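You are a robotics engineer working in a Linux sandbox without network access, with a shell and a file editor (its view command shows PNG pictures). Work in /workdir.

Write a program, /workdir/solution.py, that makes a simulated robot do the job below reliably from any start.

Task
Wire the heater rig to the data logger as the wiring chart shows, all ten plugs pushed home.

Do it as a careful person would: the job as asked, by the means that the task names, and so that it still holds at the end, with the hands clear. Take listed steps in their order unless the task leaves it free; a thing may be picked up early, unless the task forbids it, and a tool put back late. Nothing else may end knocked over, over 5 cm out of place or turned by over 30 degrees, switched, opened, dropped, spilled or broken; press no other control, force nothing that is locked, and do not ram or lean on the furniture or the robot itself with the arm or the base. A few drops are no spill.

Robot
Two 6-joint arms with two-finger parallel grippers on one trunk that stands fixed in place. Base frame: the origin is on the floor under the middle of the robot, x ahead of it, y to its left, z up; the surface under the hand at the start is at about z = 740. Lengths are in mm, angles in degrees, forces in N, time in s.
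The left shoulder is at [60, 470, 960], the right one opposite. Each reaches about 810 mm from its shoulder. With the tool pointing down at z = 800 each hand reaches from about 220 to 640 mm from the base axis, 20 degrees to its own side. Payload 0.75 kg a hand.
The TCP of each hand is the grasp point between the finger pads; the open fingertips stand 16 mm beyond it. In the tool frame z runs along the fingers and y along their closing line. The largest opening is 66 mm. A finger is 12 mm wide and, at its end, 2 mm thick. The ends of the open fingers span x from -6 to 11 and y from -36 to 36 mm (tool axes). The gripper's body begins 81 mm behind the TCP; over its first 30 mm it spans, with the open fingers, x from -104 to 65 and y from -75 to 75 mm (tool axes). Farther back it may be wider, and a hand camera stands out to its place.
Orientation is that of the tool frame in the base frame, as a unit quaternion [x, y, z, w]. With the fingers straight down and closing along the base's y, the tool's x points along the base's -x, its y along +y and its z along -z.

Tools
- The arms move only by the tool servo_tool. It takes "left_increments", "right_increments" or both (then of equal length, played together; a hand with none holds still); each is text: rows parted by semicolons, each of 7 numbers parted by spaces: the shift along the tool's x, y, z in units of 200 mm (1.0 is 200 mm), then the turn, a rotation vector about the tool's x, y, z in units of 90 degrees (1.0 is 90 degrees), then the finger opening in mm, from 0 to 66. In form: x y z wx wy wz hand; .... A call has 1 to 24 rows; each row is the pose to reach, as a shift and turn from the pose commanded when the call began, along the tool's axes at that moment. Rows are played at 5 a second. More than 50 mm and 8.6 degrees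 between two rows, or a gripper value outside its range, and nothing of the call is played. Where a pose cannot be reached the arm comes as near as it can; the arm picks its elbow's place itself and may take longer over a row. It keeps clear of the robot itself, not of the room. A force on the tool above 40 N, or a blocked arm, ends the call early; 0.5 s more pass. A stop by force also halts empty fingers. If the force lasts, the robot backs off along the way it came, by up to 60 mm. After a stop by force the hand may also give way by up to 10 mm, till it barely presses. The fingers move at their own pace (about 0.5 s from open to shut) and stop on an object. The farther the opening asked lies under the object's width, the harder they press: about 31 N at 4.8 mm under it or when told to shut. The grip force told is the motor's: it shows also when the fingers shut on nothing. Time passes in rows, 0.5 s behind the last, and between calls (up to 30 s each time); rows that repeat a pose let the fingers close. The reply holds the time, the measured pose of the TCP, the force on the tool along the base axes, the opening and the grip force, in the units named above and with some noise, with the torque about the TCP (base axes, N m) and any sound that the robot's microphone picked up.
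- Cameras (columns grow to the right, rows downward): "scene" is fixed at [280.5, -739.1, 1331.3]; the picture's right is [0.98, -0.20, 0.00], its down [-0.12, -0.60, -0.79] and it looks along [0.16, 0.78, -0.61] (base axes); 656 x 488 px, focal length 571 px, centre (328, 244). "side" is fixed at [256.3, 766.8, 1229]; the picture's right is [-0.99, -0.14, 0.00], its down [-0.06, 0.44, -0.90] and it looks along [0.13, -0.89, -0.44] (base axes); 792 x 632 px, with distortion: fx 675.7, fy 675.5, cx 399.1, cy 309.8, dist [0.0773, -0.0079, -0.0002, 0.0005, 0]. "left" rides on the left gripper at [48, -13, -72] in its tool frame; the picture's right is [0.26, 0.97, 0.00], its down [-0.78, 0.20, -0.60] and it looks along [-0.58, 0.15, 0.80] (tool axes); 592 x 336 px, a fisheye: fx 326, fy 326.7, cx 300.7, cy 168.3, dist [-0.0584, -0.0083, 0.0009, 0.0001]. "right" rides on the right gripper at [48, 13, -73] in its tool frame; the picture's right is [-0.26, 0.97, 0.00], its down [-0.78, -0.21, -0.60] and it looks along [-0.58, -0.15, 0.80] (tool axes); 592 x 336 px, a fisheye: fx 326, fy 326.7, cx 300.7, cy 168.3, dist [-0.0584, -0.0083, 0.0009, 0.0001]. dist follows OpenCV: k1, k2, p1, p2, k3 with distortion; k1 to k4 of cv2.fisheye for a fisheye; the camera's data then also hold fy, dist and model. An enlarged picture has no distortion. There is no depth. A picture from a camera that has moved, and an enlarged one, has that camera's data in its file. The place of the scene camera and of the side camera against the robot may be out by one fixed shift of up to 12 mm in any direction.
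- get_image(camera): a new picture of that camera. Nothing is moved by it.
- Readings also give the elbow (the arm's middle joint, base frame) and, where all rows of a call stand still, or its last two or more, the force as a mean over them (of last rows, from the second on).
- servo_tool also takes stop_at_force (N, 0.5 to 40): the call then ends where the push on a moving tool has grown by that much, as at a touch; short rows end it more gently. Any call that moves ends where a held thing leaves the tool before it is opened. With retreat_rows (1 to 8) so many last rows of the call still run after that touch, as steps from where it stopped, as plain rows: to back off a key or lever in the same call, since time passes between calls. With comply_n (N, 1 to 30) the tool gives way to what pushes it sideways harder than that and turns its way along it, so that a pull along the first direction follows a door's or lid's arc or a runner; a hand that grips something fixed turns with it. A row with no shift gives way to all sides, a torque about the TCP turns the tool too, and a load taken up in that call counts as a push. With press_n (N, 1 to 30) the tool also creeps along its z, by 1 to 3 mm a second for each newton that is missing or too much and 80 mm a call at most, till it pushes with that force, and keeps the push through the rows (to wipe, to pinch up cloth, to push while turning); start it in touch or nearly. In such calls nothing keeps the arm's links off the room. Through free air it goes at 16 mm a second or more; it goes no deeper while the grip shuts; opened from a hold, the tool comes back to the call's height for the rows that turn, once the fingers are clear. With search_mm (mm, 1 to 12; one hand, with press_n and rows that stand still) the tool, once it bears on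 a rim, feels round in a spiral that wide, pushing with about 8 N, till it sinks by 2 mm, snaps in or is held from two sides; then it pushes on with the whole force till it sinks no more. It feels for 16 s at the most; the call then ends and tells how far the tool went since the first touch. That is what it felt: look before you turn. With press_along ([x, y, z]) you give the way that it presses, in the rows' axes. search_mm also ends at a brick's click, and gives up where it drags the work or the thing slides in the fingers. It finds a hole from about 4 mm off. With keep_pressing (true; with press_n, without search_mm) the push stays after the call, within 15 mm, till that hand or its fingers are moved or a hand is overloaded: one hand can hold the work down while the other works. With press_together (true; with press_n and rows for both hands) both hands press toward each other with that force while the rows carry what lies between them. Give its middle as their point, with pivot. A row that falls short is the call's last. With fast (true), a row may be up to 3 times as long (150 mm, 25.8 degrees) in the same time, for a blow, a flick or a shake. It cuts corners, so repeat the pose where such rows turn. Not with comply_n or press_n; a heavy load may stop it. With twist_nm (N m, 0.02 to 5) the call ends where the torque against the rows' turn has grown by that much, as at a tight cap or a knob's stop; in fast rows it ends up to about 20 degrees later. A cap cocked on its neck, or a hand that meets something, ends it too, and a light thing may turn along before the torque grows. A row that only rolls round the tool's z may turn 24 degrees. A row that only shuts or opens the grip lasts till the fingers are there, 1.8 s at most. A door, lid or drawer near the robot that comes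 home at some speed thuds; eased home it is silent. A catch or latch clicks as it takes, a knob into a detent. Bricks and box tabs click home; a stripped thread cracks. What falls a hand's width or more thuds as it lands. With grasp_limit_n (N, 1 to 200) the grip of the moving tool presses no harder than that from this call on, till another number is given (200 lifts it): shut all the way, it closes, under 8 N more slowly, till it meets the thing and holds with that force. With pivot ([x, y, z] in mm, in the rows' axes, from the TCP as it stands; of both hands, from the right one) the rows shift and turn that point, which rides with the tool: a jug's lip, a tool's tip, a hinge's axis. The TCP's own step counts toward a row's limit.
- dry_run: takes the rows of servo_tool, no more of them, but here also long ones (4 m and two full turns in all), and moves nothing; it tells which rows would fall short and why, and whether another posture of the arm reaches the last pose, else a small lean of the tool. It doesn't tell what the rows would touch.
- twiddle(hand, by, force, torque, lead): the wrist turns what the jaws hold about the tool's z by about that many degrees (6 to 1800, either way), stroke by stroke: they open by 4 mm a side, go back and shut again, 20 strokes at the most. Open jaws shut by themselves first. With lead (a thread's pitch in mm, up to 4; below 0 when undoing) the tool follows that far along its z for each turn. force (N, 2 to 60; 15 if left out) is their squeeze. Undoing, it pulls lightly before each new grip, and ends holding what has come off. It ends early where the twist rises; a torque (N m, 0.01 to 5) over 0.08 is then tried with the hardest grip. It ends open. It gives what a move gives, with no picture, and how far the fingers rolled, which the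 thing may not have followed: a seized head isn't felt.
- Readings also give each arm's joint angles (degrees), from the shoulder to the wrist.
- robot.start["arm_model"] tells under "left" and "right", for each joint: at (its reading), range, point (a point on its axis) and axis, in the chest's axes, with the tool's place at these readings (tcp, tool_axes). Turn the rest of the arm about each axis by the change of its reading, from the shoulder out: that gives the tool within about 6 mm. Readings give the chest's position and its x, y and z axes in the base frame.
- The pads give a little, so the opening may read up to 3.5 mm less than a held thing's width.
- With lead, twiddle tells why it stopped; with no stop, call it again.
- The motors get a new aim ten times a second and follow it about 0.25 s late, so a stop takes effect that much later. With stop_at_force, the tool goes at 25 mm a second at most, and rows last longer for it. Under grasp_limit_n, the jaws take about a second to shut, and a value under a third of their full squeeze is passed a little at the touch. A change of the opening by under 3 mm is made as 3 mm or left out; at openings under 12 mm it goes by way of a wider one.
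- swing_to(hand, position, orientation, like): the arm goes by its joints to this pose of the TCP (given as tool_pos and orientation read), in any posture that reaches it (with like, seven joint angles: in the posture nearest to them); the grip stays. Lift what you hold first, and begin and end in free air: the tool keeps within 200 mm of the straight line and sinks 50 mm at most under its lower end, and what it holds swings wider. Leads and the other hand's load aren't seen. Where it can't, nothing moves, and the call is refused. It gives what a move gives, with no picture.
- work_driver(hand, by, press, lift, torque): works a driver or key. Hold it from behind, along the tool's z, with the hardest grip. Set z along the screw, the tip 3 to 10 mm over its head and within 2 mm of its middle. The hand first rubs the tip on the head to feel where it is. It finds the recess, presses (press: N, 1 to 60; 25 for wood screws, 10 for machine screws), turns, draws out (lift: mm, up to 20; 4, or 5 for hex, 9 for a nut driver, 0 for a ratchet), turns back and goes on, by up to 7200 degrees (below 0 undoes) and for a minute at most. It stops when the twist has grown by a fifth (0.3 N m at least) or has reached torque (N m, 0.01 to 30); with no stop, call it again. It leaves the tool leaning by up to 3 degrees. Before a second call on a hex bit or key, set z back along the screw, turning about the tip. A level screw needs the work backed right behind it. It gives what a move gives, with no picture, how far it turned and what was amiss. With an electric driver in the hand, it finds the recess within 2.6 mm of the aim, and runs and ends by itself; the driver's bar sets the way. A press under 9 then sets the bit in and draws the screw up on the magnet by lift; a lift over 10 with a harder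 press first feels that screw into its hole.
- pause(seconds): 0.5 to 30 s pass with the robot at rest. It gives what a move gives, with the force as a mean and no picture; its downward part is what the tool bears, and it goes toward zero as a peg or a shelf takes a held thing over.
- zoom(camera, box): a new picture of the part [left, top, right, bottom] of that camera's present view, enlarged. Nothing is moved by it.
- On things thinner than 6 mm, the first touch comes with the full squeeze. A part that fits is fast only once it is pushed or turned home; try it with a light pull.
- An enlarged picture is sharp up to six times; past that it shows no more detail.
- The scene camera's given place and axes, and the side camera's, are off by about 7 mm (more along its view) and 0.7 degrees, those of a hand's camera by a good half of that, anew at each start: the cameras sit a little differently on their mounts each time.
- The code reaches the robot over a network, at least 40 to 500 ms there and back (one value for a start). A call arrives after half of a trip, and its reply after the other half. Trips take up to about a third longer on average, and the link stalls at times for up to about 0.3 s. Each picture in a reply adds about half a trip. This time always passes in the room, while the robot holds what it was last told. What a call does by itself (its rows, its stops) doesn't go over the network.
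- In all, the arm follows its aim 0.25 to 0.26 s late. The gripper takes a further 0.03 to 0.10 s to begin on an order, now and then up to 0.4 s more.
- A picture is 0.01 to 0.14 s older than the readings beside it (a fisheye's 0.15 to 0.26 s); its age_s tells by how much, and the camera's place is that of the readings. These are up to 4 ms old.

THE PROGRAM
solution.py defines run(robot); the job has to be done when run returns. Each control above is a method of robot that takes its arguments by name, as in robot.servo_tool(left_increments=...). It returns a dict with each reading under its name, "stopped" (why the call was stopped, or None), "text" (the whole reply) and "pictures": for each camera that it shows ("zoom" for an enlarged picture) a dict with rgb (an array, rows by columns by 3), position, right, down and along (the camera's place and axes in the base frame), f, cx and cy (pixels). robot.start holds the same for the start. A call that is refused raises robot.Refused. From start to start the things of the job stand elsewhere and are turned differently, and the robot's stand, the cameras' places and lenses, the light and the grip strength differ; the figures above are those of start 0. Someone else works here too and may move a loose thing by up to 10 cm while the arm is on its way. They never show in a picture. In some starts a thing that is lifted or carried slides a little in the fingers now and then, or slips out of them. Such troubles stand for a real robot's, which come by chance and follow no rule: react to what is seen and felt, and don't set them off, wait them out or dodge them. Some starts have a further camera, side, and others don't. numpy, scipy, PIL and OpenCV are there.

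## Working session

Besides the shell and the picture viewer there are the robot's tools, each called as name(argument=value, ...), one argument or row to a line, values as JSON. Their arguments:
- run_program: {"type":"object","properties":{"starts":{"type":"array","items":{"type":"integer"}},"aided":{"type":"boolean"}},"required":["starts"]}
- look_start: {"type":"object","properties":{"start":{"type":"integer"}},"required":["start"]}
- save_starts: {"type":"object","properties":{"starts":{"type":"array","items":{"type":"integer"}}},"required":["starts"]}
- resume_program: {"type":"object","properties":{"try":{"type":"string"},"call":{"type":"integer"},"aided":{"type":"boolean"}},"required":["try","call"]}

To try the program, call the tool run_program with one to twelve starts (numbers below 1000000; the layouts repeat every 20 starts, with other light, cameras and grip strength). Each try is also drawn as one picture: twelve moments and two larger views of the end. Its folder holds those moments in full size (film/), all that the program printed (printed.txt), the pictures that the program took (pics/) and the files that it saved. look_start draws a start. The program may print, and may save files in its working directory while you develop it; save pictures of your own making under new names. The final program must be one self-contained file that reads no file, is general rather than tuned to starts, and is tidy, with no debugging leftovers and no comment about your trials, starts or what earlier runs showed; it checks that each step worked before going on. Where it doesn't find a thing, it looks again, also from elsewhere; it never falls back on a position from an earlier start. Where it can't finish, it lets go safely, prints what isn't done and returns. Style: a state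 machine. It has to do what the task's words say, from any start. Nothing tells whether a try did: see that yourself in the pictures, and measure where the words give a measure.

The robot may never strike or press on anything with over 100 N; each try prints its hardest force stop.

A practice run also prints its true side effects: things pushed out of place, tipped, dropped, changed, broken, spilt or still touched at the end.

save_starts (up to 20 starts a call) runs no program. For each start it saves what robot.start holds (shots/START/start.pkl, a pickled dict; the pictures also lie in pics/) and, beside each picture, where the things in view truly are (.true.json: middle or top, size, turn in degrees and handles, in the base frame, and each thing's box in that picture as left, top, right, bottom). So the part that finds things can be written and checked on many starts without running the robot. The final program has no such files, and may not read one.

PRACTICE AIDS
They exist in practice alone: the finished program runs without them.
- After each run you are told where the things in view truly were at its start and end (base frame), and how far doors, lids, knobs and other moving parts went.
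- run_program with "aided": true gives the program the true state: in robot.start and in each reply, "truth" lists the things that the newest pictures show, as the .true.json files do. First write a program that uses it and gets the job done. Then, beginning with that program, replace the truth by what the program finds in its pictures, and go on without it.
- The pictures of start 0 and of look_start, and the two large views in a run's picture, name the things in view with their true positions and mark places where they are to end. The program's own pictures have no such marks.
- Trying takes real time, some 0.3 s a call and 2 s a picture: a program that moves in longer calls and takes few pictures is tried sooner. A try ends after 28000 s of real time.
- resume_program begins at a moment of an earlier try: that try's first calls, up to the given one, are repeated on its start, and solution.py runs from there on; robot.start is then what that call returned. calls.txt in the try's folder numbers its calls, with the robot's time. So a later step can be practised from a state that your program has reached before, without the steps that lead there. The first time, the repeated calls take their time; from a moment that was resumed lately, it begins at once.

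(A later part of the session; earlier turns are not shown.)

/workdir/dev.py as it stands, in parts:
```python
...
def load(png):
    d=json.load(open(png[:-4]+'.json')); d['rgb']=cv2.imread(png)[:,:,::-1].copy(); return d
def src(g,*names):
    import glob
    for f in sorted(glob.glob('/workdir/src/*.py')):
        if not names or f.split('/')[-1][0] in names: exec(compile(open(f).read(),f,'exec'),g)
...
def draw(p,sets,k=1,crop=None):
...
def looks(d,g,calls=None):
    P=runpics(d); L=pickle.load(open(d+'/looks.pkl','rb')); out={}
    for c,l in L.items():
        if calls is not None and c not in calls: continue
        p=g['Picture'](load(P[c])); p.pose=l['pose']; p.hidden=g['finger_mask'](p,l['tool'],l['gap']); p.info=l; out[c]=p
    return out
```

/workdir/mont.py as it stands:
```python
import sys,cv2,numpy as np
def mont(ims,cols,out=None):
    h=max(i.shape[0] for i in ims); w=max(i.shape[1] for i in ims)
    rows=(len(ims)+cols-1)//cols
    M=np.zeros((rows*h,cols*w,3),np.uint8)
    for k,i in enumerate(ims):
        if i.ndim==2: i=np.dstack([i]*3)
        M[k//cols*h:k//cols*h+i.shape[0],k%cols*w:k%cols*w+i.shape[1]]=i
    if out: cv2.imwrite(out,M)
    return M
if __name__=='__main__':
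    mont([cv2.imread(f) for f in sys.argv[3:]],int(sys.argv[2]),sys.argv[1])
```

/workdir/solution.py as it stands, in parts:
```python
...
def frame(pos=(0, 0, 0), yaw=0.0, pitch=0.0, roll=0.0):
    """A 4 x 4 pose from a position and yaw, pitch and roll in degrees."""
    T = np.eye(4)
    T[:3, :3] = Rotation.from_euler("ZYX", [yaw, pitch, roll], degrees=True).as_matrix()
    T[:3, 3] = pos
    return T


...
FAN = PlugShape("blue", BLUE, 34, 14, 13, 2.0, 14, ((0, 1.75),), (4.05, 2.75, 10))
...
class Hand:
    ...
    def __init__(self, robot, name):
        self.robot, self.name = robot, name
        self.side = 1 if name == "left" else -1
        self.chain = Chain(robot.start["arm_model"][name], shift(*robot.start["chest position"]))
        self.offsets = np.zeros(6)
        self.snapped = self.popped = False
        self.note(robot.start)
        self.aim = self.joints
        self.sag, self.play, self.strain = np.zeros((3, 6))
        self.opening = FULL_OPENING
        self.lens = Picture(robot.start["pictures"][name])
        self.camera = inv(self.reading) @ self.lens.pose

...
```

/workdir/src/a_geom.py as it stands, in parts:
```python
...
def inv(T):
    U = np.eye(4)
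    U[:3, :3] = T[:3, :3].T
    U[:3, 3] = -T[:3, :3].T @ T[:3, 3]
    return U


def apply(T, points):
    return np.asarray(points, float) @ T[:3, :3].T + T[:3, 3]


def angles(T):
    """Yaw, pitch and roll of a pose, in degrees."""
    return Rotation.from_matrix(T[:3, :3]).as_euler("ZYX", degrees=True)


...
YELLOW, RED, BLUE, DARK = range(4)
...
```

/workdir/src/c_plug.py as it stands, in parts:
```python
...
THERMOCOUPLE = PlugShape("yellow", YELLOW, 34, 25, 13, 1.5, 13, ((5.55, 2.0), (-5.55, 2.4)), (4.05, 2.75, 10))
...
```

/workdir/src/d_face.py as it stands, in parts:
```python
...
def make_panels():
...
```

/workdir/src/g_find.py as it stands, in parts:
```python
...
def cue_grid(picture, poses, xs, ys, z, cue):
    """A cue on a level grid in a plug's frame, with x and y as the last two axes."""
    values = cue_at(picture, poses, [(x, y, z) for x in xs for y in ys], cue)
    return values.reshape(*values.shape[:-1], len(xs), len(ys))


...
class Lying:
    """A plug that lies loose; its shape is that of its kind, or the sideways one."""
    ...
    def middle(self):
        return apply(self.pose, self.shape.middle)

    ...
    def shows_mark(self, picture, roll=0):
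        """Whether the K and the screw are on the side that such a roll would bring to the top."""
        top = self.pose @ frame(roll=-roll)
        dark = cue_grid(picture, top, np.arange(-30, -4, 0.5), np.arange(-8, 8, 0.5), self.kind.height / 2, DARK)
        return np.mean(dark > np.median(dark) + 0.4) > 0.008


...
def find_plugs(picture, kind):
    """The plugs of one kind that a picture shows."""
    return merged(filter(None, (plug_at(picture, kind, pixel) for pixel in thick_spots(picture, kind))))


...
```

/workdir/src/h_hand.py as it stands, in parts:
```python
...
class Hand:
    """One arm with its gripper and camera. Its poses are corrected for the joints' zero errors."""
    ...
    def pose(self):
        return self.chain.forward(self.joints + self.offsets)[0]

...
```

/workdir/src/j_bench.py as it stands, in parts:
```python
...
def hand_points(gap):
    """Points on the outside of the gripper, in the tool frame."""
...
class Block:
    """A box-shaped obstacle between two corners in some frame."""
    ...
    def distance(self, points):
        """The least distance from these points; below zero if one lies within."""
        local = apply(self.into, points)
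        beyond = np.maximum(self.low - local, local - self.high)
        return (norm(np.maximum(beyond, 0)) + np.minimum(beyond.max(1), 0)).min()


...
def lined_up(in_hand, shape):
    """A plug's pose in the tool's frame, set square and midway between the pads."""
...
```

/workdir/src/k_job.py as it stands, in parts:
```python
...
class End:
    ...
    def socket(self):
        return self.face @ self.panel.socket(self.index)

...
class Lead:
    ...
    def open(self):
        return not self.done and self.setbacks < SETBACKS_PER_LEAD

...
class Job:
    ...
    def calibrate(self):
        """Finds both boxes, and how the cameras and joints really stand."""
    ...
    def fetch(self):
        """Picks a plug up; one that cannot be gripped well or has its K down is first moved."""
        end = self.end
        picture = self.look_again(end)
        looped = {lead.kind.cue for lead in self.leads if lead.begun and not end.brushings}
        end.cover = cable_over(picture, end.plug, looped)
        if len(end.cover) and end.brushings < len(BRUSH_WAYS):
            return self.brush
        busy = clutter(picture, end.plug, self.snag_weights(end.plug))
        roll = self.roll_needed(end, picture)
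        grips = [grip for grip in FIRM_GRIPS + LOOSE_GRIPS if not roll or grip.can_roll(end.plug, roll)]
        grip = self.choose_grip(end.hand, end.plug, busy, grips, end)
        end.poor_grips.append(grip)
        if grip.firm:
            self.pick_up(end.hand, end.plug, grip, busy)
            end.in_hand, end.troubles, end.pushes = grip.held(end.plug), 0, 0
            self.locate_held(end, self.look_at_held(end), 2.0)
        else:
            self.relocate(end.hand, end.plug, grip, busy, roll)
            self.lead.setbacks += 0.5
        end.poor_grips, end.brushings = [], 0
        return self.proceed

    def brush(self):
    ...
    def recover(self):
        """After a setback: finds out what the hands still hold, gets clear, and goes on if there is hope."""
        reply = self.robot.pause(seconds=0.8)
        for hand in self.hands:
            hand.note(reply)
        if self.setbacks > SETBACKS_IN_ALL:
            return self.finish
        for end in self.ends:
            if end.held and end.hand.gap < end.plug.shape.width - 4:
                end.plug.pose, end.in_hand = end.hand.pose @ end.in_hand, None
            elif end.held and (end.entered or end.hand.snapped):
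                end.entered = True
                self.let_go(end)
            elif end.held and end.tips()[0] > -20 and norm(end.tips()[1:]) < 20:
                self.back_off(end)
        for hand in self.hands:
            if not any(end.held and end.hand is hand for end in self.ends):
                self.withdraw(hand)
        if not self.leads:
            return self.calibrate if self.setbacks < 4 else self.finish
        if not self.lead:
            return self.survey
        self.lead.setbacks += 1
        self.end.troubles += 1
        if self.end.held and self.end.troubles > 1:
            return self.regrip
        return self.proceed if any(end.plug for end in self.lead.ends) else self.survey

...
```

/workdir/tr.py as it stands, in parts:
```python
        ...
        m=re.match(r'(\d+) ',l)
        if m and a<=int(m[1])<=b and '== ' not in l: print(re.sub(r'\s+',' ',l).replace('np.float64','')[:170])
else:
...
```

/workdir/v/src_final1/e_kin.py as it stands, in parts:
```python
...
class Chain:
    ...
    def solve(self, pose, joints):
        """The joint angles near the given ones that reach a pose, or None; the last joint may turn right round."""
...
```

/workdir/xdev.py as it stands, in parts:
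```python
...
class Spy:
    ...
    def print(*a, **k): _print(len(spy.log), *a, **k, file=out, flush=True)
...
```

```bash
cd /workdir && for s in 201 213 214 218 221; do echo "--- $s"; grep -nE "^[0-9]+ (fetch|insert|push|check|carry|pair|brush|peel|survey|choose|pull_out|regrip|inspect):|cannot plug|regrip|pull_out|no snap" runs/026_start$s/trace.txt; cat runs/026_start$s/printed.txt | head; done; echo; sed -n 1,60p runs/026_start201/trace.txt | cut -c1-170; grep -E "seat|24 V" runs/026_start221/trace.txt | cut -c1-170
```

```text
--- 201
66:178 fetch: stopped in row 6 (right hand): the held thing left the tool; the commanded pose is now the measured one
home 10 setbacks 1 real s 1084
--- 213
8:46 fetch: the yellow plug lies where the fingers cannot get at it
51:135 fetch: the yellow plug lies where the fingers cannot get at it
192:420 cannot plug in BASE [ -17.3   -0.    17.7   -1.2 -168.4   -5.2]
193:420 == regrip 892 41 BASE
199:440 cannot plug in BASE [ -17.    -0.1   17.4   -0.8 -168.6   -6.4]
200:440 == regrip 923 42 BASE
206:460 cannot plug in BASE [ -17.3   -0.1   15.9   -0.8 -169.2   -6. ]
207:460 == regrip 953 43 BASE
213:481 cannot plug in BASE [ -16.8    0.1   16.2   -1.3 -168.6   -4.6]
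214:481 == regrip 982 43 BASE
220:501 cannot plug in BASE [ -17.4   -0.2   18.2   -0.7 -169.2   -8. ]
221:501 == regrip 1008 44 BASE
227:524 cannot plug in BASE [ -18.     0.    18.1   -1.2 -168.3   -5.8]
228:524 == regrip 1036 45 BASE
234:545 cannot plug in BASE [ -17.3   -0.    16.4   -0.7 -168.5   -4.6]
235:545 == regrip 1061 46 BASE
241:563 cannot plug in BASE [ -17.8   -0.1   17.3   -0.7 -169.    -6.4]
242:563 == regrip 1084 47 BASE
248:582 cannot plug in BASE [ -17.2   -0.2   18.8   -0.7 -168.5   -8.1]
249:582 == regrip 1108 48 BASE
home 10 setbacks 2 real s 1236
--- 214
131:315 FIN: pushed in, but no snap was heard
194:459 fetch: stopped in row 6 (left hand): the held thing left the tool; the commanded pose is now the measured one
home 10 setbacks 1 real s 1153
--- 218
11:53 fetch: the fingers closed to 20.8 mm on the yellow plug
17:69 fetch: the fingers closed to 20.8 mm on the yellow plug
home 10 setbacks 2 real s 1203
--- 221
105:258 insert: the plug for HEATER is no longer in the fingers
home 10 setbacks 1 real s 1201

0 == calibrate 0 1 
36 == survey 64 5 
46   loose [('y', 386, 231, 744, 87, 1.43), ('y', 327, 128, 747, 91, 1.4), ('y', 270, 217, 746, 92, 1.38), ('r', 389, 28, 743, 92, 1.28), ('b', 484, 255, 746, 86, 1.41)]
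46   loose [('y', 407, -258, 746, -66, 1.43), ('y', 381, -363, 746, -73, 1.4), ('y', 277, -282, 748, -88, 1.39), ('r', 311, -454, 745, -99, 1.34), ('b', 448, -241, 747, -
46 == choose 100 14 
46 connecting FAN to TACHO
46 == fetch 100 14 TACHO
48 grip [21, 25, 6, 0, 5.5, 1.4, True, False, False] [ 449.  -240.7  746.6] [-93.7   0.7  -2.2] 1.42
51 near [ 449.6 -240.3  745.5] [-94.2   0.1  -0.8]
54 took 13.0
56 == pair 116 15 FAN
58 == fetch 121 15 FAN
60 grip [21, 11, -16, 0, 5.5, 1.4, True, False, False] [484.7 254.9 747.5] [86.3  0.4  0.6] 1.45
63 near [484.3 253.7 747. ] [85.8  0.2 -0.5]
66 took 13.0
68 == carry 138 16 FAN
70 == insert 151 16 TACHO
72 TACHO [-31.4  -0.3   3.7] [-0.6 -1.2 -0.2] [-16.8  -0.2  23.2] [-3.4 -2.6  2.7]
74 TACHO [-14.9   0.1   0.3] [-0.6 -1.2 -0.4] [-16.7  -0.3  23.2] [-4.5 -2.7  1.9]
76 TACHO [-7.   1.3  0.7] [-0.5 -1.4 -0.4] [-16.8  -0.2  22.9] [-2.  -1.9  2.4]
78 TACHO [-4.6 -1.3 -1.4] [-0.5 -1.2 -0.2] [-16.7  -0.2  23.1] [-4.9 -2.1  1.4]
80 TACHO [-3.1 -1.2  0.2] [-0.6 -1.1 -0.5] [-16.7  -0.2  23.2] [ 0.1 -0.1 -4.2]
83 TACHO [ 2.6 -0.2  0.1] [-0.4 -1.2 -0.4] [-16.7  -0.1  23. ] [-9.7 -1.4 -0.8]
85 TACHO [8.4 0.3 0.4] [ 0.4  0.4 -0.8] [-16.2   0.3  23.1] [-13.1  -2.   -3.1]
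85 == push 183 16 TACHO
87 TACHO [11.1  0.3  0.3] [ 0.3  1.2 -0.7] [-15.9   0.3  23.3] [ 2.3 -0.5  4.4]
89 TACHO [12.7  0.2  0.2] [ 0.2  2.  -0.4] [-15.6   0.3  23.5] [-3.9 -3.5  3.2]
90   ! heard: snap
91 TACHO [14.5  0.2 -0.1] [ 0.   3.4 -0.4] [-15.    0.2  23.8] [-0.6 -1.   3.1]
93 TACHO [14.7  0.1 -0.2] [-0.2  3.9 -0.4] [-14.8   0.1  24. ] [ 9.8  2.7 -9.4]
94 TACHO: snapped home
98 == carry 213 17 FAN
99 == insert 218 17 FAN
101 FAN [-32.7  -2.2   5.7] [  0.1 -18.    1.1] [-21.1   0.1  17.2] [-6.4  6.4  1. ]
103 FAN [-12.5  -0.8   0. ] [  0.1 -17.9   1.1] [-21.1   0.1  17.3] [-3.1  3.1  2.2]
105 FAN [-9.   0.1  0.4] [  0.1 -17.9   1. ] [-21.1   0.1  17.3] [-8.1  7.4  1.6]
107 FAN [-4.6 -0.8 -0.3] [  0.1 -17.9   1.1] [-21.1   0.1  17.3] [-7.3  7.6  2. ]
110 FAN [8.  0.1 0.1] [ -0.2 -16.8   0.6] [-21.   -0.1  17.7] [-6.2 -2.2  0.2]
111   ! heard: snap
112 FAN [13.7  0.   0.1] [ -0.2 -16.5   0.5] [-20.9  -0.1  17.8] [-20.    6.8   0.5]
112 == push 244 17 FAN
114 FAN [13.8  0.  -0.1] [ -0.1 -16.6   0.5] [-20.9  -0.   17.8] [ 1.3 -0.6  4.7]
115 FAN: snapped home
119 == survey 255 17 FAN
129   loose [('y', 386, 233, 746, 87, 1.45), ('y', 327, 129, 746, 91, 1.45), ('y', 269, 217, 746, 92, 1.43), ('r', 382, 20, 746, 108, 1.32)]
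129   loose [('y', 382, -362, 747, -74, 1.45), ('y', 276, -281, 747, -88, 1.39), ('y', 407, -257, 746, -67, 1.33), ('r', 311, -453, 744, -99, 1.33)]
129 == choose 277 22 FAN
129 connecting BASE to CH 2
129 == fetch 277 22 BASE
131 grip [21, 25, 0, 0, 5.5, 1.4, True, False, False] [386.1 232.1 746.7] [87.4 -0.2  0.9] 1.45
134 near [386.  231.4 746.8] [87.  -0.  -0.3]
137 took 23.9
139 == pair 291 23 CH 2
145 == fetch 309 24 CH 2
147 == brush 314 26 CH 2
153 == fetch 332 26 CH 2
155 grip [-9, 0, 0, 0, 3.0, 4.0, False, False, True] [ 400.8 -229.9  747.3] [-77.9  -0.5  -2.3] 1.38
155 spot [ 394.4 -286.5  748.5] [-77.9   0.    0. ]
159 near [ 402.2 -229.2  745.6] [-78.5  -0.   -0.7]
163 took 14.3
220 connecting HEATER to 24 V
242 == pair 590 34 24 V
244 == fetch 602 34 24 V
254 == carry 641 35 24 V
283 == carry 743 37 24 V
309 == carry 821 38 24 V
310 == insert 827 38 24 V
312 24 V [-30.5   1.1   6. ] [-0.2  0.3 -0.6] [-16.   -0.1  21.8] [-4.  -2.1  1.7]
314 24 V [-14.7  -0.9  -0.6] [-0.2  0.3 -0.7] [-16.   -0.1  21.7] [-3.5 -1.7  1.4]
316 24 V [-7.6  0.9  0.6] [-0.2  0.3 -0.8] [-16.   -0.1  21.8] [-4.2 -1.7  1.6]
318 24 V [-4.2 -1.1 -0.6] [-0.2  0.3 -0.6] [-16.   -0.1  21.8] [-4.7 -1.3  1.2]
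321 24 V [3.  1.  0.7] [-0.2  0.1 -0.8] [-16.   -0.   21.5] [-13.2  -2.6   1.4]
323 24 V [ 4.4  0.7 -0.8] [-0.1  0.  -1.1] [-16.   -0.   21.4] [-14.8  -0.4  -0.2]
323 == push 853 38 24 V
325 24 V [ 6.4 -0.2 -1.3] [-0.   0.4 -0.9] [-15.9   0.1  21.4] [-1.7 -0.6 -2.8]
327 24 V [ 9.1 -0.2 -1.4] [-0.1  0.7 -0.9] [-15.7   0.1  21.5] [-3.7 -2.2  0.9]
329 24 V [10.4  0.2 -0.2] [ 0.3  2.8 -1. ] [-15.1   0.3  21.9] [  3.5   0.5 -10.3]
331 24 V [11.1  0.  -0.2] [-0.   4.3  0. ] [-14.6   0.2  22.3] [ 10.1   2.9 -11.7]
332 24 V: snapped home
336 == survey 880 39 24 V
342 == choose 892 39 24 V
505 seat BASE True True [-0.2  0.3  0.9]
507 seat FIN True True [-0.3  0.2  0.9]
509 seat AIR True True [-0.3  0.2  0.5]
511 seat HEATER True True [-0.3  0.   0.5]
513 seat FAN True True [-0.6 -0.1  0.4]
516 seat CH 1 True True [-0.1 -0.3  0.2]
518 seat CH 2 True True [-0.3  0.   0.6]
520 seat CH 3 True True [-0.5  0.   0.7]
522 seat TACHO True True [-0.6  0.1  0.6]
524 seat 24 V True True [-0.2 -0.1  0.2]
525 == finish 1200 52 24 V
```

```bash
cd /workdir && sed -n '1,60p;178,275p' runs/026_start213/trace.txt | cut -c1-190
```

```text
0 == calibrate 0 1 
36 == survey 59 5 
44   loose [('y', 397, 69, 747, 79, 1.4), ('y', 257, 227, 748, 89, 1.34), ('y', 329, 163, 747, 99, 1.32), ('r', 343, 36, 750, 103, 1.25), ('b', 375, 184, 746, 92, 1.35)]
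44   loose [('y', 335, -424, 748, -97, 1.41), ('y', 244, -273, 748, -91, 1.41), ('y', 363, -328, 746, -91, 1.4), ('r', 455, -451, 745, -77, 1.32), ('b', 400, -309, 748, -77, 1.33)]
44 == choose 84 9 
44 connecting FIN to CH 3
44 == fetch 84 9 FIN
46 fetch: the yellow plug lies where the fingers cannot get at it
46 == recover 89 10 FIN
49 == fetch 92 10 FIN
51 grip [16, 25, -6, 0, 3.5, 1.4, True, False, False] [397.7  69.5 748.9] [79.4  1.1  2.8] 1.37
54 near [397.6  69.  747.2] [79.6  1.9  0.2]
58 took 24.1
60 == pair 112 12 CH 3
66 == fetch 129 12 CH 3
68 grip [21, 25, 0, 0, 5.5, 1.4, True, False, False] [ 338.2 -387.4  746.8] [-97.7  -0.3  -1.7] 1.4
71 near [ 338.8 -385.5  745.6] [-97.6  -0.2   0. ]
76 took 23.8
78 == carry 150 14 CH 3
80 == insert 168 14 FIN
82 FIN [-31.1   0.7   4.6] [ 0.4 -0.6  2.2] [-12.1   0.1  19.7] [-3.1  4.7  2.9]
84 FIN [-14.  -0.  -0.] [ 0.7 -0.4  2.7] [-12.    0.2  19.9] [-4.4  5.5  1.3]
86 FIN [-7.5 -0.2 -0.4] [ 0.4 -0.7  2.3] [-12.    0.   19.5] [-5.4  3.2  0.9]
88 FIN [-5.5  0.1 -0.2] [ 0.4 -0.8  2.1] [-12.    0.   19.4] [-4.5  3.8  1.8]
91 FIN [2.8 0.4 0.2] [ 0.  -1.2  1.6] [-12.1  -0.1  19.2] [-5.4 -2.9 -6.3]
93 FIN [ 7.6  0.2 -0.2] [-0.3  0.9  1. ] [-11.7  -0.2  19.9] [-18.1   3.3   0.1]
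93 == push 200 14 FIN
94   ! heard: snap
95 FIN [12.5  0.4  0.1] [-0.2  1.   0.9] [-11.6  -0.2  19.8] [1.3 1.  1. ]
97 FIN [12.6  0.3  0.1] [0.1 1.1 0.6] [-11.5  -0.1  19.9] [-4.1  6.   2.2]
98 FIN: snapped home
102 == carry 220 15 CH 3
103 == insert 225 15 CH 3
105 CH 3 [-31.    1.    7.8] [-0.5  0.2  0.1] [-16.9  -0.1  20.7] [-3.3 -3.2  2.6]
107 CH 3 [-13.5   0.7  -1.3] [-0.5  0.4 -0. ] [-16.8  -0.2  20.6] [-3.5 -2.6  1. ]
109 CH 3 [-8.6 -0.1  0.2] [-0.6  0.4  0. ] [-16.8  -0.2  20.7] [-3.2 -3.2  1.9]
111 CH 3 [-4.4  0.7  0.5] [-0.5  0.3  0.2] [-16.9  -0.1  20.7] [-5.  -1.6  1. ]
114 CH 3 [ 5.3 -0.  -0.1] [-0.5  0.4  0.1] [-16.8  -0.2  20.7] [-7.  -0.7 -1.7]
116 CH 3 [ 9.   0.  -0.2] [-0.5  0.5  0.1] [-16.8  -0.2  20.7] [-13.6   0.   -1.9]
116 == push 248 15 CH 3
117   ! heard: snap
118 CH 3 [12.7 -0.  -0.2] [-0.4  0.8  0.1] [-16.7  -0.1  20.9] [-2.1 -2.1  0.5]
120 CH 3 [12.9 -0.1 -0.3] [-0.5  1.   0.1] [-16.7  -0.1  20.9] [-3.7 -3.2  3.9]
121 CH 3: snapped home
125 == survey 264 15 CH 3
133   loose [('y', 257, 227, 748, 89, 1.37), ('y', 329, 163, 747, 99, 1.37), ('r', 341, 35, 749, 93, 1.21), ('b', 375, 184, 749, 91, 1.43)]
133   loose [('y', 364, -327, 746, -90, 1.4), ('y', 244, -271, 747, -91, 1.36), ('r', 455, -449, 746, -78, 1.4), ('b', 400, -308, 746, -76, 1.37)]
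133 == choose 278 17 CH 3
133 connecting AIR to CH 1
133 == fetch 278 17 AIR
135 fetch: the yellow plug lies where the fingers cannot get at it
135 == recover 281 18 AIR
138 == fetch 284 18 AIR
140 grip [21, 25, 0, 0, 5.5, 1.4, True, False, False] [329.1 163.5 748.3] [98.4 -0.4  1.6] 1.36
143 near [329.4 163.  746.6] [98.5 -0.1  0.4]
146 took 23.8
148 == pair 298 18 CH 1
154 == fetch 314 19 CH 1
156 grip [21, 25, 0, 0, 5.5, 1.4, True, False, False] [ 361.1 -294.4  747.1] [-85.4  -0.4  -1.5] 1.42
159 near [ 361.3 -292.9  745.9] [-85.5  -0.1  -0. ]
392   loose [('y', 256, 227, 749, 88, 1.39)]
392   loose [('y', 242, -271, 748, -92, 1.42)]
392 == choose 858 40 24 V
392 connecting BASE to CH 2
392 == fetch 858 40 CH 2
396 grip [21, 11, -6, 0, 5.5, 1.4, True, False, False] [ 242.5 -270.9  747.6] [-91.4  -0.4  -1.2] 1.42
399 near [ 242.9 -269.4  745.8] [-91.5  -0.1   0.1]
402 took 24.4
404 == pair 871 40 BASE
406 == fetch 876 40 BASE
412 grip [21, 11, 6, 0, 5.5, 1.4, True, False, False] [256.5 227.2 748. ] [88.3 -0.8  1.9] 1.38
415 near [257.3 227.1 747.1] [88.4 -0.1  0.1]
418 took 24.4
420 == carry 892 41 BASE
420 cannot plug in BASE [ -17.3   -0.    17.7   -1.2 -168.4   -5.2]
420 == regrip 892 41 BASE
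426 == fetch 907 41 BASE
432 grip [21, 11, 6, 0, 5.5, 1.4, True, False, False] [256.  228.6 748.4] [88.7 -0.8  2. ] 1.39
435 near [256.5 228.4 746.8] [89.   0.   0.2]
438 took 24.4
440 == carry 923 42 BASE
440 cannot plug in BASE [ -17.    -0.1   17.4   -0.8 -168.6   -6.4]
440 == regrip 923 42 BASE
446 == fetch 936 42 BASE
452 grip [21, 11, 6, 0, 5.5, 1.4, True, False, False] [255.8 229.5 748.8] [89.4 -0.7  2.3] 1.39
455 near [256.1 228.9 746.6] [89.7  0.   0.3]
458 took 24.4
460 == carry 953 43 BASE
460 cannot plug in BASE [ -17.3   -0.1   15.9   -0.8 -169.2   -6. ]
460 == regrip 953 43 BASE
466 == fetch 965 43 BASE
472 grip [21, 11, 6, 0, 5.5, 1.4, True, False, False] [255.9 229.6 748.8] [89.1 -0.8  2.1] 1.39
475 near [256.3 229.6 747.1] [89.3 -0.   0.2]
479 took 24.4
481 == carry 982 43 BASE
481 cannot plug in BASE [ -16.8    0.1   16.2   -1.3 -168.6   -4.6]
481 == regrip 982 43 BASE
487 == fetch 993 43 BASE
493 grip [21, 11, 6, 0, 5.5, 1.4, True, False, False] [255.4 231.3 748.2] [89.6 -0.7  1.9] 1.38
496 near [256.2 231.1 747.1] [89.6  0.   0.2]
499 took 24.4
501 == carry 1008 44 BASE
501 cannot plug in BASE [ -17.4   -0.2   18.2   -0.7 -169.2   -8. ]
501 == regrip 1008 44 BASE
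507 == fetch 1019 44 BASE
514 grip [21, 11, 6, 0, 5.5, 1.4, True, False, False] [255.3 231.2 748.9] [89.4 -0.7  2. ] 1.39
517 near [255.9 230.7 747.3] [89.7 -0.   0.3]
522 took 24.1
524 == carry 1036 45 BASE
524 cannot plug in BASE [ -18.     0.    18.1   -1.2 -168.3   -5.8]
524 == regrip 1036 45 BASE
530 == fetch 1046 45 BASE
536 grip [21, 11, 6, 0, 5.5, 1.4, True, False, False] [254.8 230.6 748.4] [89.4 -0.8  1.9] 1.39
539 near [254.7 230.1 746.4] [89.2 -0.   0.2]
543 took 24.1
545 == carry 1061 46 BASE
545 cannot plug in BASE [ -17.3   -0.    16.4   -0.7 -168.5   -4.6]
545 == regrip 1061 46 BASE
551 == fetch 1071 46 BASE
555 grip [21, 11, 6, 0, 5.5, 1.4, True, False, False] [252.6 230.6 748.6] [89.2 -0.7  2. ] 1.38
558 near [253.4 230.4 747.1] [89.4  0.1  0.2]
561 took 24.4
563 == carry 1084 47 BASE
563 cannot plug in BASE [ -17.8   -0.1   17.3   -0.7 -169.    -6.4]
563 == regrip 1084 47 BASE
569 == fetch 1094 47 BASE
573 grip [21, 11, 6, 0, 5.5, 1.4, True, False, False] [252.  230.5 748.7] [89.7 -0.7  2.1] 1.39
576 near [253.  230.1 747.2] [90.   0.   0.2]
580 took 24.4
582 == carry 1108 48 BASE
582 cannot plug in BASE [ -17.2   -0.2   18.8   -0.7 -168.5   -8.1]
582 == regrip 1108 48 BASE
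588 == fetch 1120 48 BASE
592 grip [21, 11, 6, 0, 5.5, 1.4, True, False, False] [251.2 230.5 748.4] [89.9 -0.7  1.7] 1.39
595 near [251.9 230.  747. ] [89.8 -0.1  0.1]
600 took 24.1
602 == carry 1134 48 BASE
604 == insert 1144 49 CH 2
606 CH 2 [-30.6  -1.3   6.6] [ -0.6 -14.1   1.4] [-17.   -0.1  17.7] [-2.8 -4.3  1.4]
608 CH 2 [-13.2   1.2   0.8] [ -0.6 -14.1   1.4] [-16.9  -0.1  17.6] [-4.6 -2.3  1.2]
610 CH 2 [-9.5 -1.5 -0.8] [ -0.5 -14.1   1.3] [-16.9  -0.1  17.6] [-4.  -3.   0.9]
612 CH 2 [-4.4  0.9  0.6] [ -0.6 -13.9   1.3] [-16.9  -0.1  17.7] [-5.1 -3.2  1.9]
615 CH 2 [ 5.8  0.1 -0. ] [ -0.6 -13.9   1.3] [-16.9  -0.1  17.6] [-9.9 -1.   0.4]
617 CH 2 [ 7.9  0.1 -0.2] [ -0.5 -13.9   1.5] [-16.9  -0.1  17.6] [-21.2  -3.2   1.4]
617 == push 1164 49 CH 2
618   ! heard: snap
619 CH 2 [11.7  0.1 -0.1] [ -0.4 -14.1   1.3] [-16.9  -0.   17.6] [-2.2 -0.9  5.3]
621 CH 2 [12.4  0.3 -0.1] [ -0.3 -14.3   1.3] [-16.9  -0.   17.4] [-5.1 -3.3  5.2]
622 CH 2: snapped home
626 == carry 1180 49 BASE
627 == insert 1183 49 BASE
629 BASE [-30.9  -0.8   6.9] [  0.5 -14.1  -5.1] [-17.3  -0.1  20.2] [-4.4  5.1  2.5]
631 BASE [-14.2   1.   -1.4] [  0.4 -14.   -5.3] [-17.3  -0.2  20.1] [-4.4  3.8  0.3]
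633 BASE [-8.1 -0.7 -0.5] [  0.4 -14.   -5.1] [-17.2  -0.2  20.1] [-5.8  4.4 -0.1]
635 BASE [-4.5 -0.3 -0.1] [  0.5 -13.7  -4.8] [-17.2  -0.1  20.3] [-5.6  4.7  1.2]
638 BASE [ 5.6  0.8 -0.1] [  0.2 -11.5  -4. ] [-16.8  -0.2  20.9] [-9.4  2.7 -1.7]
639   ! heard: snap
640 BASE [12.4  0.8 -0.1] [  0.2 -10.4  -3.5] [-16.6  -0.2  21.3] [-3.9 -7.5 -7.3]
```

```bash
cd /workdir && export OMP_NUM_THREADS=1 OPENBLAS_NUM_THREADS=1; cat > t73.py <<'EOF'
from dev import *
g={}; src(g); globals().update({k:v for k,v in g.items() if k[0]!='_'})
d='runs/026_start213'; L=pickle.load(open(d+'/looks.pkl','rb')); start,log=pickle.load(open(d+'/log.pkl','rb'))
class R: pass
r=R(); r.start=start; h=Hand(r,'left')
rig,lg=make_panels()
for c in (420,440,460,602,629):
    l=L[c]; rig.pose=l['panels'][0]
    e=[e for e in l['ends'] if e[0]=='BASE'][0]
    if e[2] is None: continue
    for name,ih in (('real',e[2]),('lined',lined_up(e[2],THERMOCOUPLE))):
        tool=rig.pose@rig.socket(0)@inv(ih)
        rooms=[Block(rig.pose,*b).distance(apply(tool,hand_points(34))) for b in rig.blocks]
        j=h.chain.solve(tool,h.joints)
        print(c,name,np.round(rooms,1),j,np.minimum(j-h.chain.low,h.chain.high-j))
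print(rig.blocks)
EOF
python3 t73.py
```

```text
420 real [15.8 36.7  3.5] [ 43.8   33.29  96.47 -11.18  42.85  51.57] [131.2   36.71  81.53 163.82  83.15 123.43]
420 lined [15.8 36.7  3.5] [ 43.8   33.29  96.47 -11.18  42.85  51.57] [131.2   36.71  81.53 163.82  83.15 123.43]
440 real [15.8 36.7  3.5] [ 43.8   33.29  96.47 -11.18  42.84  51.57] [131.2   36.71  81.53 163.82  83.16 123.43]
440 lined [15.8 36.7  3.5] [ 43.8   33.29  96.47 -11.18  42.84  51.57] [131.2   36.71  81.53 163.82  83.16 123.43]
460 real [15.8 36.7  3.5] [ 43.8   33.29  96.47 -11.18  42.84  51.57] [131.2   36.71  81.53 163.82  83.16 123.43]
460 lined [15.8 36.7  3.5] [ 43.8   33.29  96.47 -11.18  42.84  51.57] [131.2   36.71  81.53 163.82  83.16 123.43]
602 real [15.8 36.7  3.5] [ 43.8   33.29  96.47 -11.18  42.85  51.57] [131.2   36.71  81.53 163.82  83.15 123.43]
602 lined [15.8 36.7  3.5] [ 43.8   33.29  96.47 -11.18  42.85  51.57] [131.2   36.71  81.53 163.82  83.15 123.43]
629 real [15.7 37.1  3.1] [ 45.61  35.13  92.62 -15.52  49.25  54.69] [129.39  34.87  85.38 159.48  76.75 120.31]
629 lined [15.8 38.5  5.9] [ 43.85  32.98  96.53 -11.36  42.97  51.72] [131.15  37.02  81.47 163.64  83.03 123.28]
[[[   0. -120.  -40.]
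  [ 110.  120.   46.]]

 [[   4. -130.  -40.]
  [ 110.  130.  -32.]]

 [[  10.   35.   40.]
  [  90.  115.  100.]]]
```

```bash
cd /workdir && export OMP_NUM_THREADS=1 OPENBLAS_NUM_THREADS=1; cat > t74.py <<'EOF'
from dev import *
g={}; src(g); globals().update({k:v for k,v in g.items() if k[0]!='_'})
ims=[]
for d,calls in (('runs/026_start213',(46,51,135,140)),('runs/026_start218',(46,47,48,49,50,60,61,62,63,64,65,66))):
  for c,p in looks(d,g,calls).items():
    f=find_plugs(p,THERMOCOUPLE)
    print(d[-3:],c,[(q.middle.round(),angles(q.pose).round(),round(float(q.rating),2),q.shape is q.kind,bool(q.shows_mark(p))) for q in f])
    im=draw(p,[(apply(q.pose,q.shape.outline),(0,0,255)) for q in f],1); im=cv2.resize(im,(420,420),interpolation=cv2.INTER_AREA); cv2.putText(im,str(c),(4,18),0,.6,(0,0,255),2); ims.append(im)
mont(ims,4,'v/a.png')
EOF
python3 t74.py; sed -n 1,36p runs/026_start218/trace.txt | cut -c1-200
```

```text
213 46 [(array([330., 162., 749.]), array([99.,  0.,  1.]), 1.41, True, False), (array([397.,  69., 749.]), array([79.,  1.,  3.]), 1.4, True, False)]
213 51 [(array([330., 162., 748.]), array([99.,  0.,  1.]), 1.41, True, False), (array([398.,  70., 749.]), array([79.,  1.,  3.]), 1.37, True, True)]
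213 135 [(array([257., 227., 749.]), array([89.,  1.,  1.]), 1.39, True, False), (array([329., 163., 749.]), array([98., -1.,  2.]), 1.38, True, False)]
213 140 [(array([257., 227., 749.]), array([89.,  0.,  1.]), 1.4, True, False), (array([329., 164., 748.]), array([98., -0.,  2.]), 1.36, True, True)]
218 49 [(array([ 459., -138.,  749.]), array([-86.,  -0., -10.]), 1.14, True, True)]
218 61 [(array([ 461., -139.,  752.]), array([-86.,  -0.,   6.]), 1.18, True, True)]
218 65 [(array([ 463., -137.,  749.]), array([-85.,  -0., -10.]), 1.2, True, True)]
0 == calibrate 0 0 
36 == survey 60 5 
42   loose [('y', 409, 343, 746, 97, 1.41), ('y', 307, 311, 747, 85, 1.4), ('y', 445, 86, 748, 93, 1.36), ('r', 398, 117, 749, 89, 1.3), ('b', 399, 273, 746, 91, 1.34)]
42   loose [('y', 429, -409, 747, -91, 1.4), ('y', 268, -185, 749, -95, 1.22), ('y', 456, -141, 753, -81, 1.06), ('r', 372, -378, 746, -93, 1.3), ('b', 451, -215, 746, -81, 1.42)]
42 == choose 76 8 
42 connecting BASE to CH 2
42 == fetch 76 8 CH 2
44 grip [27, 0, 23, 180, 4.0, 0.5, False, False, False] [ 458.2 -138.8  751.6] [-86.1   0.7   1.2] 1.24
44 spot [349.4 -95.7 748.5] [-86.1   0.    0. ]
49 near [ 458.8 -137.6  749.4] [-86.3  -0.5  -9.9]
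53 fetch: the fingers closed to 20.8 mm on the yellow plug
53 == recover 101 10 CH 2
59 == fetch 112 10 CH 2
61 grip [17, 15, 23, 0, 4.0, 0.5, False, False, False] [ 460.8 -138.6  752.2] [-85.7  -0.2   5.8] 1.18
61 spot [ 402.1 -155.6  748.5] [-85.7   0.    0. ]
65 near [ 462.5 -137.4  749. ] [-85.4  -0.3  -9.7]
69 fetch: the fingers closed to 20.8 mm on the yellow plug
69 == recover 129 12 CH 2
75 == fetch 141 12 CH 2
77 grip [41.5, 15, 18, 0, 3.5, -0.5, False, True, False] [ 463.8 -138.4  749.4] [-82.6  -0.2  -1.2] 1.18
77 spot [ 406.  -155.2  748.5] [-82.6   0.    0. ]
81 near [ 465.2 -136.7  747.9] [-82.7  -0.   -0.3]
84 took 5.8
90 == fetch 178 14 CH 2
92 grip [21, 25, 0, 0, 5.5, 4.6, True, False, False] [ 400.3 -146.4  748.9] [-99.    1.1  -1. ] 1.29
95 near [ 403.2 -145.   748.6] [-99.    0.8  -0.1]
98 took 23.8
100 == pair 195 16 BASE
114 == fetch 251 27 BASE
116 grip [11, 25, 0, 0, 5.5, 1.4, True, False, False] [411.3 308.6 747.8] [89.3  0.6  1.5] 1.37
119 near [410.9 308.9 746.5] [89.6  0.1  0.3]
122 took 23.8
124 == carry 271 28 BASE
126 == insert 289 28 CH 2
128 CH 2 [-32.2  -2.7   5.5] [-0.6 -0.3 -0. ] [-16.3  -0.2  24.3] [-4.7 -4.5  1.6]
130 CH 2 [-14.1  -1.3  -1.1] [-0.6 -0.1 -0.1] [-16.2  -0.2  24.4] [-5.3 -4.8  1.8]
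```

View /workdir/v/a.png

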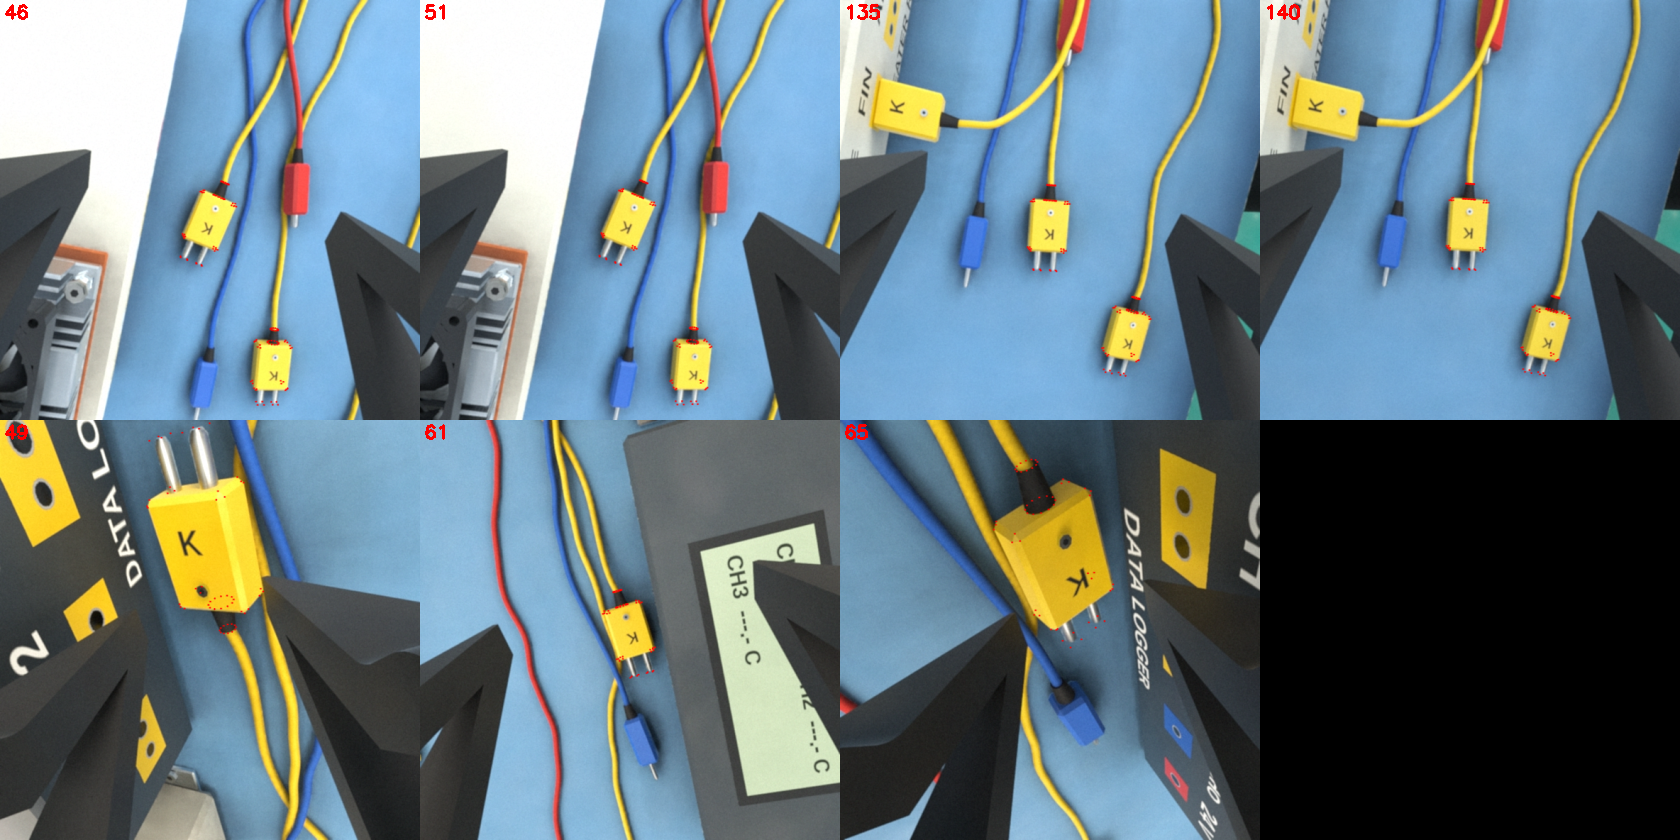

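```bash
cd /workdir && export OMP_NUM_THREADS=1 OPENBLAS_NUM_THREADS=1; cat > t75.py <<'EOF'
from dev import *; import sys
g={}; src(g); globals().update({k:v for k,v in g.items() if k[0]!='_'})
g['PITCHES']=(0,)
for d in sys.argv[1:]:
    L=pickle.load(open(d+'/looks.pkl','rb'))
    calls=[c for c,l in L.items() if l['gap']>60 and l['ends'] and 960<l['pose'][2,3]<1040][:7]
    pos=[];neg=[];side=[]
    for c,p in looks(d,g,calls).items():
        for q in find_plugs(p,THERMOCOUPLE):
            if q.rating<1.3 or q.shape is not q.kind or q.middle[2]>755: continue
            dark=cue_grid(p,q.pose,np.arange(-30,-4,.5),np.arange(-8,8,.5),6.5,DARK)
            pos.append(np.percentile(dark,98)-np.median(dark))
            plain=dark[:22][:,np.r_[0:8,24:32]]
            neg.append(np.percentile(plain,98)-np.median(dark))
    print(d[-3:],len(pos),'K min %.2f med %.2f | plain med %.2f max %.2f'%(min(pos),np.median(pos),np.median(neg),max(neg)),flush=True)
EOF
(python3 t75.py runs/026_start* > /tmp/o1.txt 2>&1 &  python3 t75.py runs/024_start* runs/023_start* > /tmp/o2.txt 2>&1; wait); cat /tmp/o1.txt /tmp/o2.txt
```

```text
201 8 K min 0.40 med 0.47 | plain med 0.01 max 0.02
210 10 K min 0.34 med 0.48 | plain med 0.02 max 0.39
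211 10 K min 0.38 med 0.43 | plain med 0.01 max 0.26
212 10 K min 0.39 med 0.52 | plain med 0.02 max 0.02
213 11 K min 0.29 med 0.33 | plain med 0.01 max 0.05
214 4 K min 0.38 med 0.43 | plain med 0.01 max 0.02
215 3 K min 0.44 med 0.44 | plain med 0.02 max 0.02
216 9 K min 0.40 med 0.46 | plain med 0.02 max 0.02
217 5 K min 0.30 med 0.33 | plain med 0.02 max 0.02
218 3 K min 0.40 med 0.45 | plain med 0.01 max 0.01
219 8 K min 0.36 med 0.37 | plain med 0.01 max 0.01
221 7 K min 0.42 med 0.54 | plain med 0.01 max 0.02
118 3 K min 0.40 med 0.52 | plain med 0.01 max 0.02
124 6 K min 0.35 med 0.38 | plain med 0.02 max 0.03
127 7 K min 0.43 med 0.57 | plain med 0.01 max 0.06
129 5 K min 0.34 med 0.35 | plain med 0.00 max 0.62
130 9 K min 0.40 med 0.44 | plain med 0.01 max 0.41
134 5 K min 0.36 med 0.38 | plain med 0.01 max 0.02
136 7 K min 0.40 med 0.46 | plain med 0.02 max 0.02
149 7 K min 0.39 med 0.47 | plain med 0.01 max 0.02
160 10 K min 0.52 med 0.56 | plain med 0.01 max 0.76
161 7 K min 0.40 med 0.50 | plain med 0.01 max 0.02
180 6 K min 0.38 med 0.41 | plain med 0.02 max 0.02
181 4 K min 0.42 med 0.48 | plain med 0.01 max 0.02
104 7 K min 0.37 med 0.46 | plain med 0.01 max 0.02
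105 7 K min 0.34 med 0.44 | plain med 0.02 max 0.02
107 8 K min 0.30 med 0.43 | plain med 0.03 max 0.06
109 7 K min 0.38 med 0.40 | plain med 0.01 max 0.07
113 8 K min 0.42 med 0.52 | plain med 0.01 max 0.05
114 6 K min 0.39 med 0.41 | plain med 0.01 max 0.02
120 7 K min 0.49 med 0.51 | plain med 0.01 max 0.02
121 5 K min 0.35 med 0.41 | plain med 0.01 max 0.02
140 9 K min 0.41 med 0.50 | plain med 0.01 max 0.07
141 7 K min 0.41 med 0.44 | plain med 0.01 max 0.04
177 4 K min 0.35 med 0.43 | plain med 0.01 max 0.02
197 6 K min 0.42 med 0.52 | plain med 0.01 max 0.02
```

```bash
cd /workdir && python3 - <<'EOF'
def sub(p, a, b):
    s=open('src/'+p).read(); assert s.count(a)==1,(p,a,s.count(a)); open('src/'+p,'w').write(s.replace(a,b))
sub('g_find.py','return np.mean(dark > np.median(dark) + 0.4) > 0.008','return np.percentile(dark, 98) > np.median(dark) + 0.15')
sub('k_job.py','''            self.lead.setbacks += 0.5
        end.poor_grips, end.brushings = [], 0
''','''            self.lead.setbacks += 0.5
            end.poor_grips = []
        end.brushings = 0
''')
sub('k_job.py','''                end.plug.pose, end.in_hand = end.hand.pose @ end.in_hand, None
            elif''','''                end.plug.pose, end.in_hand, end.poor_grips = end.hand.pose @ end.in_hand, None, []
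            elif''')
import pickle
start,log=pickle.load(open('runs/026_start201/log.pkl','rb'))
open('xres.py','w').write('''
ARM = %r
_run = run
def run(robot):
    a = robot.get_image(camera='left'); b = robot.get_image(camera='right')
    s = {**robot.start, **b}; s['pictures'] = {**a['pictures'], **b['pictures']}; s.setdefault('arm_model', ARM); s.setdefault('chest position', %r)
    robot.start = s
    _run(robot)
def MAIN(job):
    job.calibrate()
    lead = job.leads[4]; fan, tacho = lead.ends
    tacho.entered = tacho.home = True; tacho.plug = Lying(FAN, FAN, tacho.seat); tacho.pushes = 1
    fan.plug = Lying(FAN, FAN, frame([415, 40, 750]))
    job.calibrate = job.survey
    for other in job.leads[:4]: other.setbacks = 99
    job.inspect = job.finish
    job.run()
''' % (start['arm_model'], list(start['chest position'])))
EOF
sed -i 's/np.float64//g' xres.py; cat src/*.py xdev.py xres.py > solution.py; python3 -c "import solution"; head -c 400 xres.py
```

```text
ARM = {'left': {'at': [53.95, 27.35, 0.0, 56.71, 0.01, 97.33, 53.66], 'range': [[-175.0, 175.0], [-104.0, 70.0], [0.0, 0.0], [2.0, 178.0], [-175.0, 175.0], [-105.0, 126.0], [-175.0, 175.0]], 'point': [[60.0, 470.0, -48.0], [60.0, 470.0, 0.0], [60.0, 470.0, 0.0], [172.2, 315.8, 239.1], [289.3, 155.0, 259.8], [347.8, 74.6, 270.2], [346.3, 76.6, 165.5]], 'axis': [[0.0, 0.0, -1.0], [0.8085, 0.5885, 0
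```

resume_program(
  try="025_start201",
  call=124,
)

```text
start 201: the program ran to its end; ended at 424 s after 111 calls; force stops 0; side effects: none; picture: runs/027_start201/film.png
truly, at the start (base frame, mm): thermocouple lead middle [268.0, -32.0, 742.0]; thermocouple plug middle [265.0, 218.0, 746.0], turned 1.0 degrees; thermocouple plug middle [271.0, -281.0, 746.0], turned -179.0 degrees; thermocouple lead middle [332.0, -119.0, 743.0]; thermocouple plug middle [322.0, 130.0, 746.0], turned 0.0 degrees; thermocouple plug middle [376.0, -363.0, 746.0], turned -164.0 degrees; thermocouple lead middle [368.0, -16.0, 742.0]; thermocouple plug middle [382.0, 232.0, 746.0], turned -3.0 degrees; thermocouple plug middle [403.0, -258.0, 746.0], turned -157.0 degrees; heater lead middle [349.0, -209.0, 743.0]; heater plug middle [385.0, 30.0, 746.0], turned 3.0 degrees; heater plug middle [305.0, -451.0, 746.0], turned 171.0 degrees; fan lead middle [461.0, 6.0, 742.0]; fan plug middle [480.0, 255.0, 746.0], turned -4.0 degrees; fan plug middle [444.0, -243.0, 746.0], turned 176.0 degrees; wiring chart middle [696.0, -136.0, 906.0], turned -91.0 degrees
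truly, at the end (base frame, mm): thermocouple lead middle [268.0, -32.0, 742.0]; thermocouple plug middle [265.0, 218.0, 746.0], turned 1.0 degrees; thermocouple plug middle [271.0, -281.0, 746.0], turned -179.0 degrees; thermocouple lead middle [332.0, -119.0, 743.0]; thermocouple plug middle [322.0, 130.0, 746.0], turned 0.0 degrees; thermocouple plug middle [376.0, -363.0, 746.0], turned -164.0 degrees; thermocouple lead middle [368.0, -16.0, 742.0]; thermocouple plug middle [382.0, 232.0, 746.0], turned -3.0 degrees; thermocouple plug middle [403.0, -258.0, 746.0], turned -157.0 degrees; heater lead middle [355.0, -215.0, 743.0]; heater plug middle [377.0, 6.0, 746.0], turned 30.0 degrees; heater plug middle [305.0, -451.0, 746.0], turned 171.0 degrees; fan lead middle [405.0, -106.0, 757.0]; fan plug middle [473.0, -20.0, 776.0], turned -90.0 degrees; fan plug middle [473.0, -265.0, 776.0], turned -90.0 degrees; wiring chart middle [696.0, -136.0, 906.0], turned -91.0 degrees
home 2 setbacks 2 real s 146
```

```bash
cd /workdir && cut -c1-180 runs/027_start201/trace.txt
```

```text
0 == calibrate 0 1 
36 == survey 46 5 
36   loose []
36   loose []
36 == fetch 46 5 FAN
38 grip [21, 25, 11, 0, 5.5, 4.6, True, False, False] [397.6  43.7 756.9] [-12.4  31.9  37.7] 1.15
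41 near [397.3  43.7 755.8] [-12.8  30.1  44. ]
45 fetch: the fingers closed to 17.7 mm on the blue plug
45 == recover 57 6 FAN
51 == fetch 64 6 FAN
53 grip [21, 25, -16, 0, 5.5, 1.4, True, False, False] [398.7  45.3 755.3] [-15.1  29.8 -41.2] 1.22
57 near [398.6  45.  756.9] [-15.1  31.  -41.4]
61 took 13.0
63 == carry 80 7 TACHO
65 == insert 88 7 FAN
67 FAN [-30.   -5.    9.2] [-0.2 -4.3  0.3] [-16.7  -0.1  28.9] [-5.3  7.3  1.9]
69 FAN [-13.6  -0.6  -0.1] [-0.2 -4.4  0.5] [-16.8  -0.1  28.9] [-6.1  8.   2.5]
71 FAN [-7.7 -0.4  0.2] [-0.1 -4.3  0.4] [-16.8  -0.1  28.9] [-6.   7.6  1.9]
73 FAN [-3.2  0.3 -0.8] [-0.2 -4.4  0.4] [-16.8  -0.1  28.9] [-6.5  7.8  2.3]
76 FAN [ 7.3 -0.6  1. ] [-1.  -1.4 -0.4] [-15.8  -0.6  29.7] [-11.4   4.7   1.1]
78 FAN [ 9.1 -0.6  0.5] [-1.2  1.4 -1.2] [-14.7  -0.8  30.7] [-22.2   9.6   3.5]
78 == push 106 8 FAN
80 FAN [ 9.2  0.  -0.1] [-1.5  3.9 -1.8] [-9.3 -0.7 30. ] [ 4.  -2.8  3.2]
81   ! stopped in row 7 (left hand): the arm was blocked; the commanded pose is now the measured one
82 FAN [ 9.3 -0.4 -0.4] [-0.7  7.2 -1.8] [-4.2 -0.4 29.7] [ 1.8 -2.2 -0.1]
83   ! stopped in row 6 (left hand): the held thing left the tool; the commanded pose is now the measured one
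83 push: stopped in row 6 (left hand): the held thing left the tool; the commanded pose is now the measured one
83 == recover 115 8 FAN
89 == check 121 8 FAN
91 seat FAN False True [-2.5  0.3  0.5]
94 near [474.2 -17.7 776.4] [ -1.3  -0.1 -35.1]
97 took 13.0
98 FAN [11.6  0.2  0.2] [ 1.6 -0.3  0.7] [-16.5   0.6  21.7] [-4.1  5.5  5.2]
98 == push 131 8 FAN
99   ! heard: snap
100 FAN [13.6  0.1  0.2] [ 0.7 -1.2  0.5] [-16.7   0.3  21.4] [-3.3  2.9  6.3]
101   ! stopped in row 7 (left hand): the arm was blocked; the commanded pose is now the measured one
102 FAN [13.6  0.1  0.2] [ 0.3 -1.4  0.3] [-16.7   0.1  21.3] [-2.9  3.4  2.5]
103 FAN: snapped home
107 == survey 145 9 TACHO
107   loose []
107   loose []
107 == finish 145 9 TACHO
107 not connected: BASE to CH 2, FIN to CH 3, AIR to CH 1, HEATER to 24 V
```

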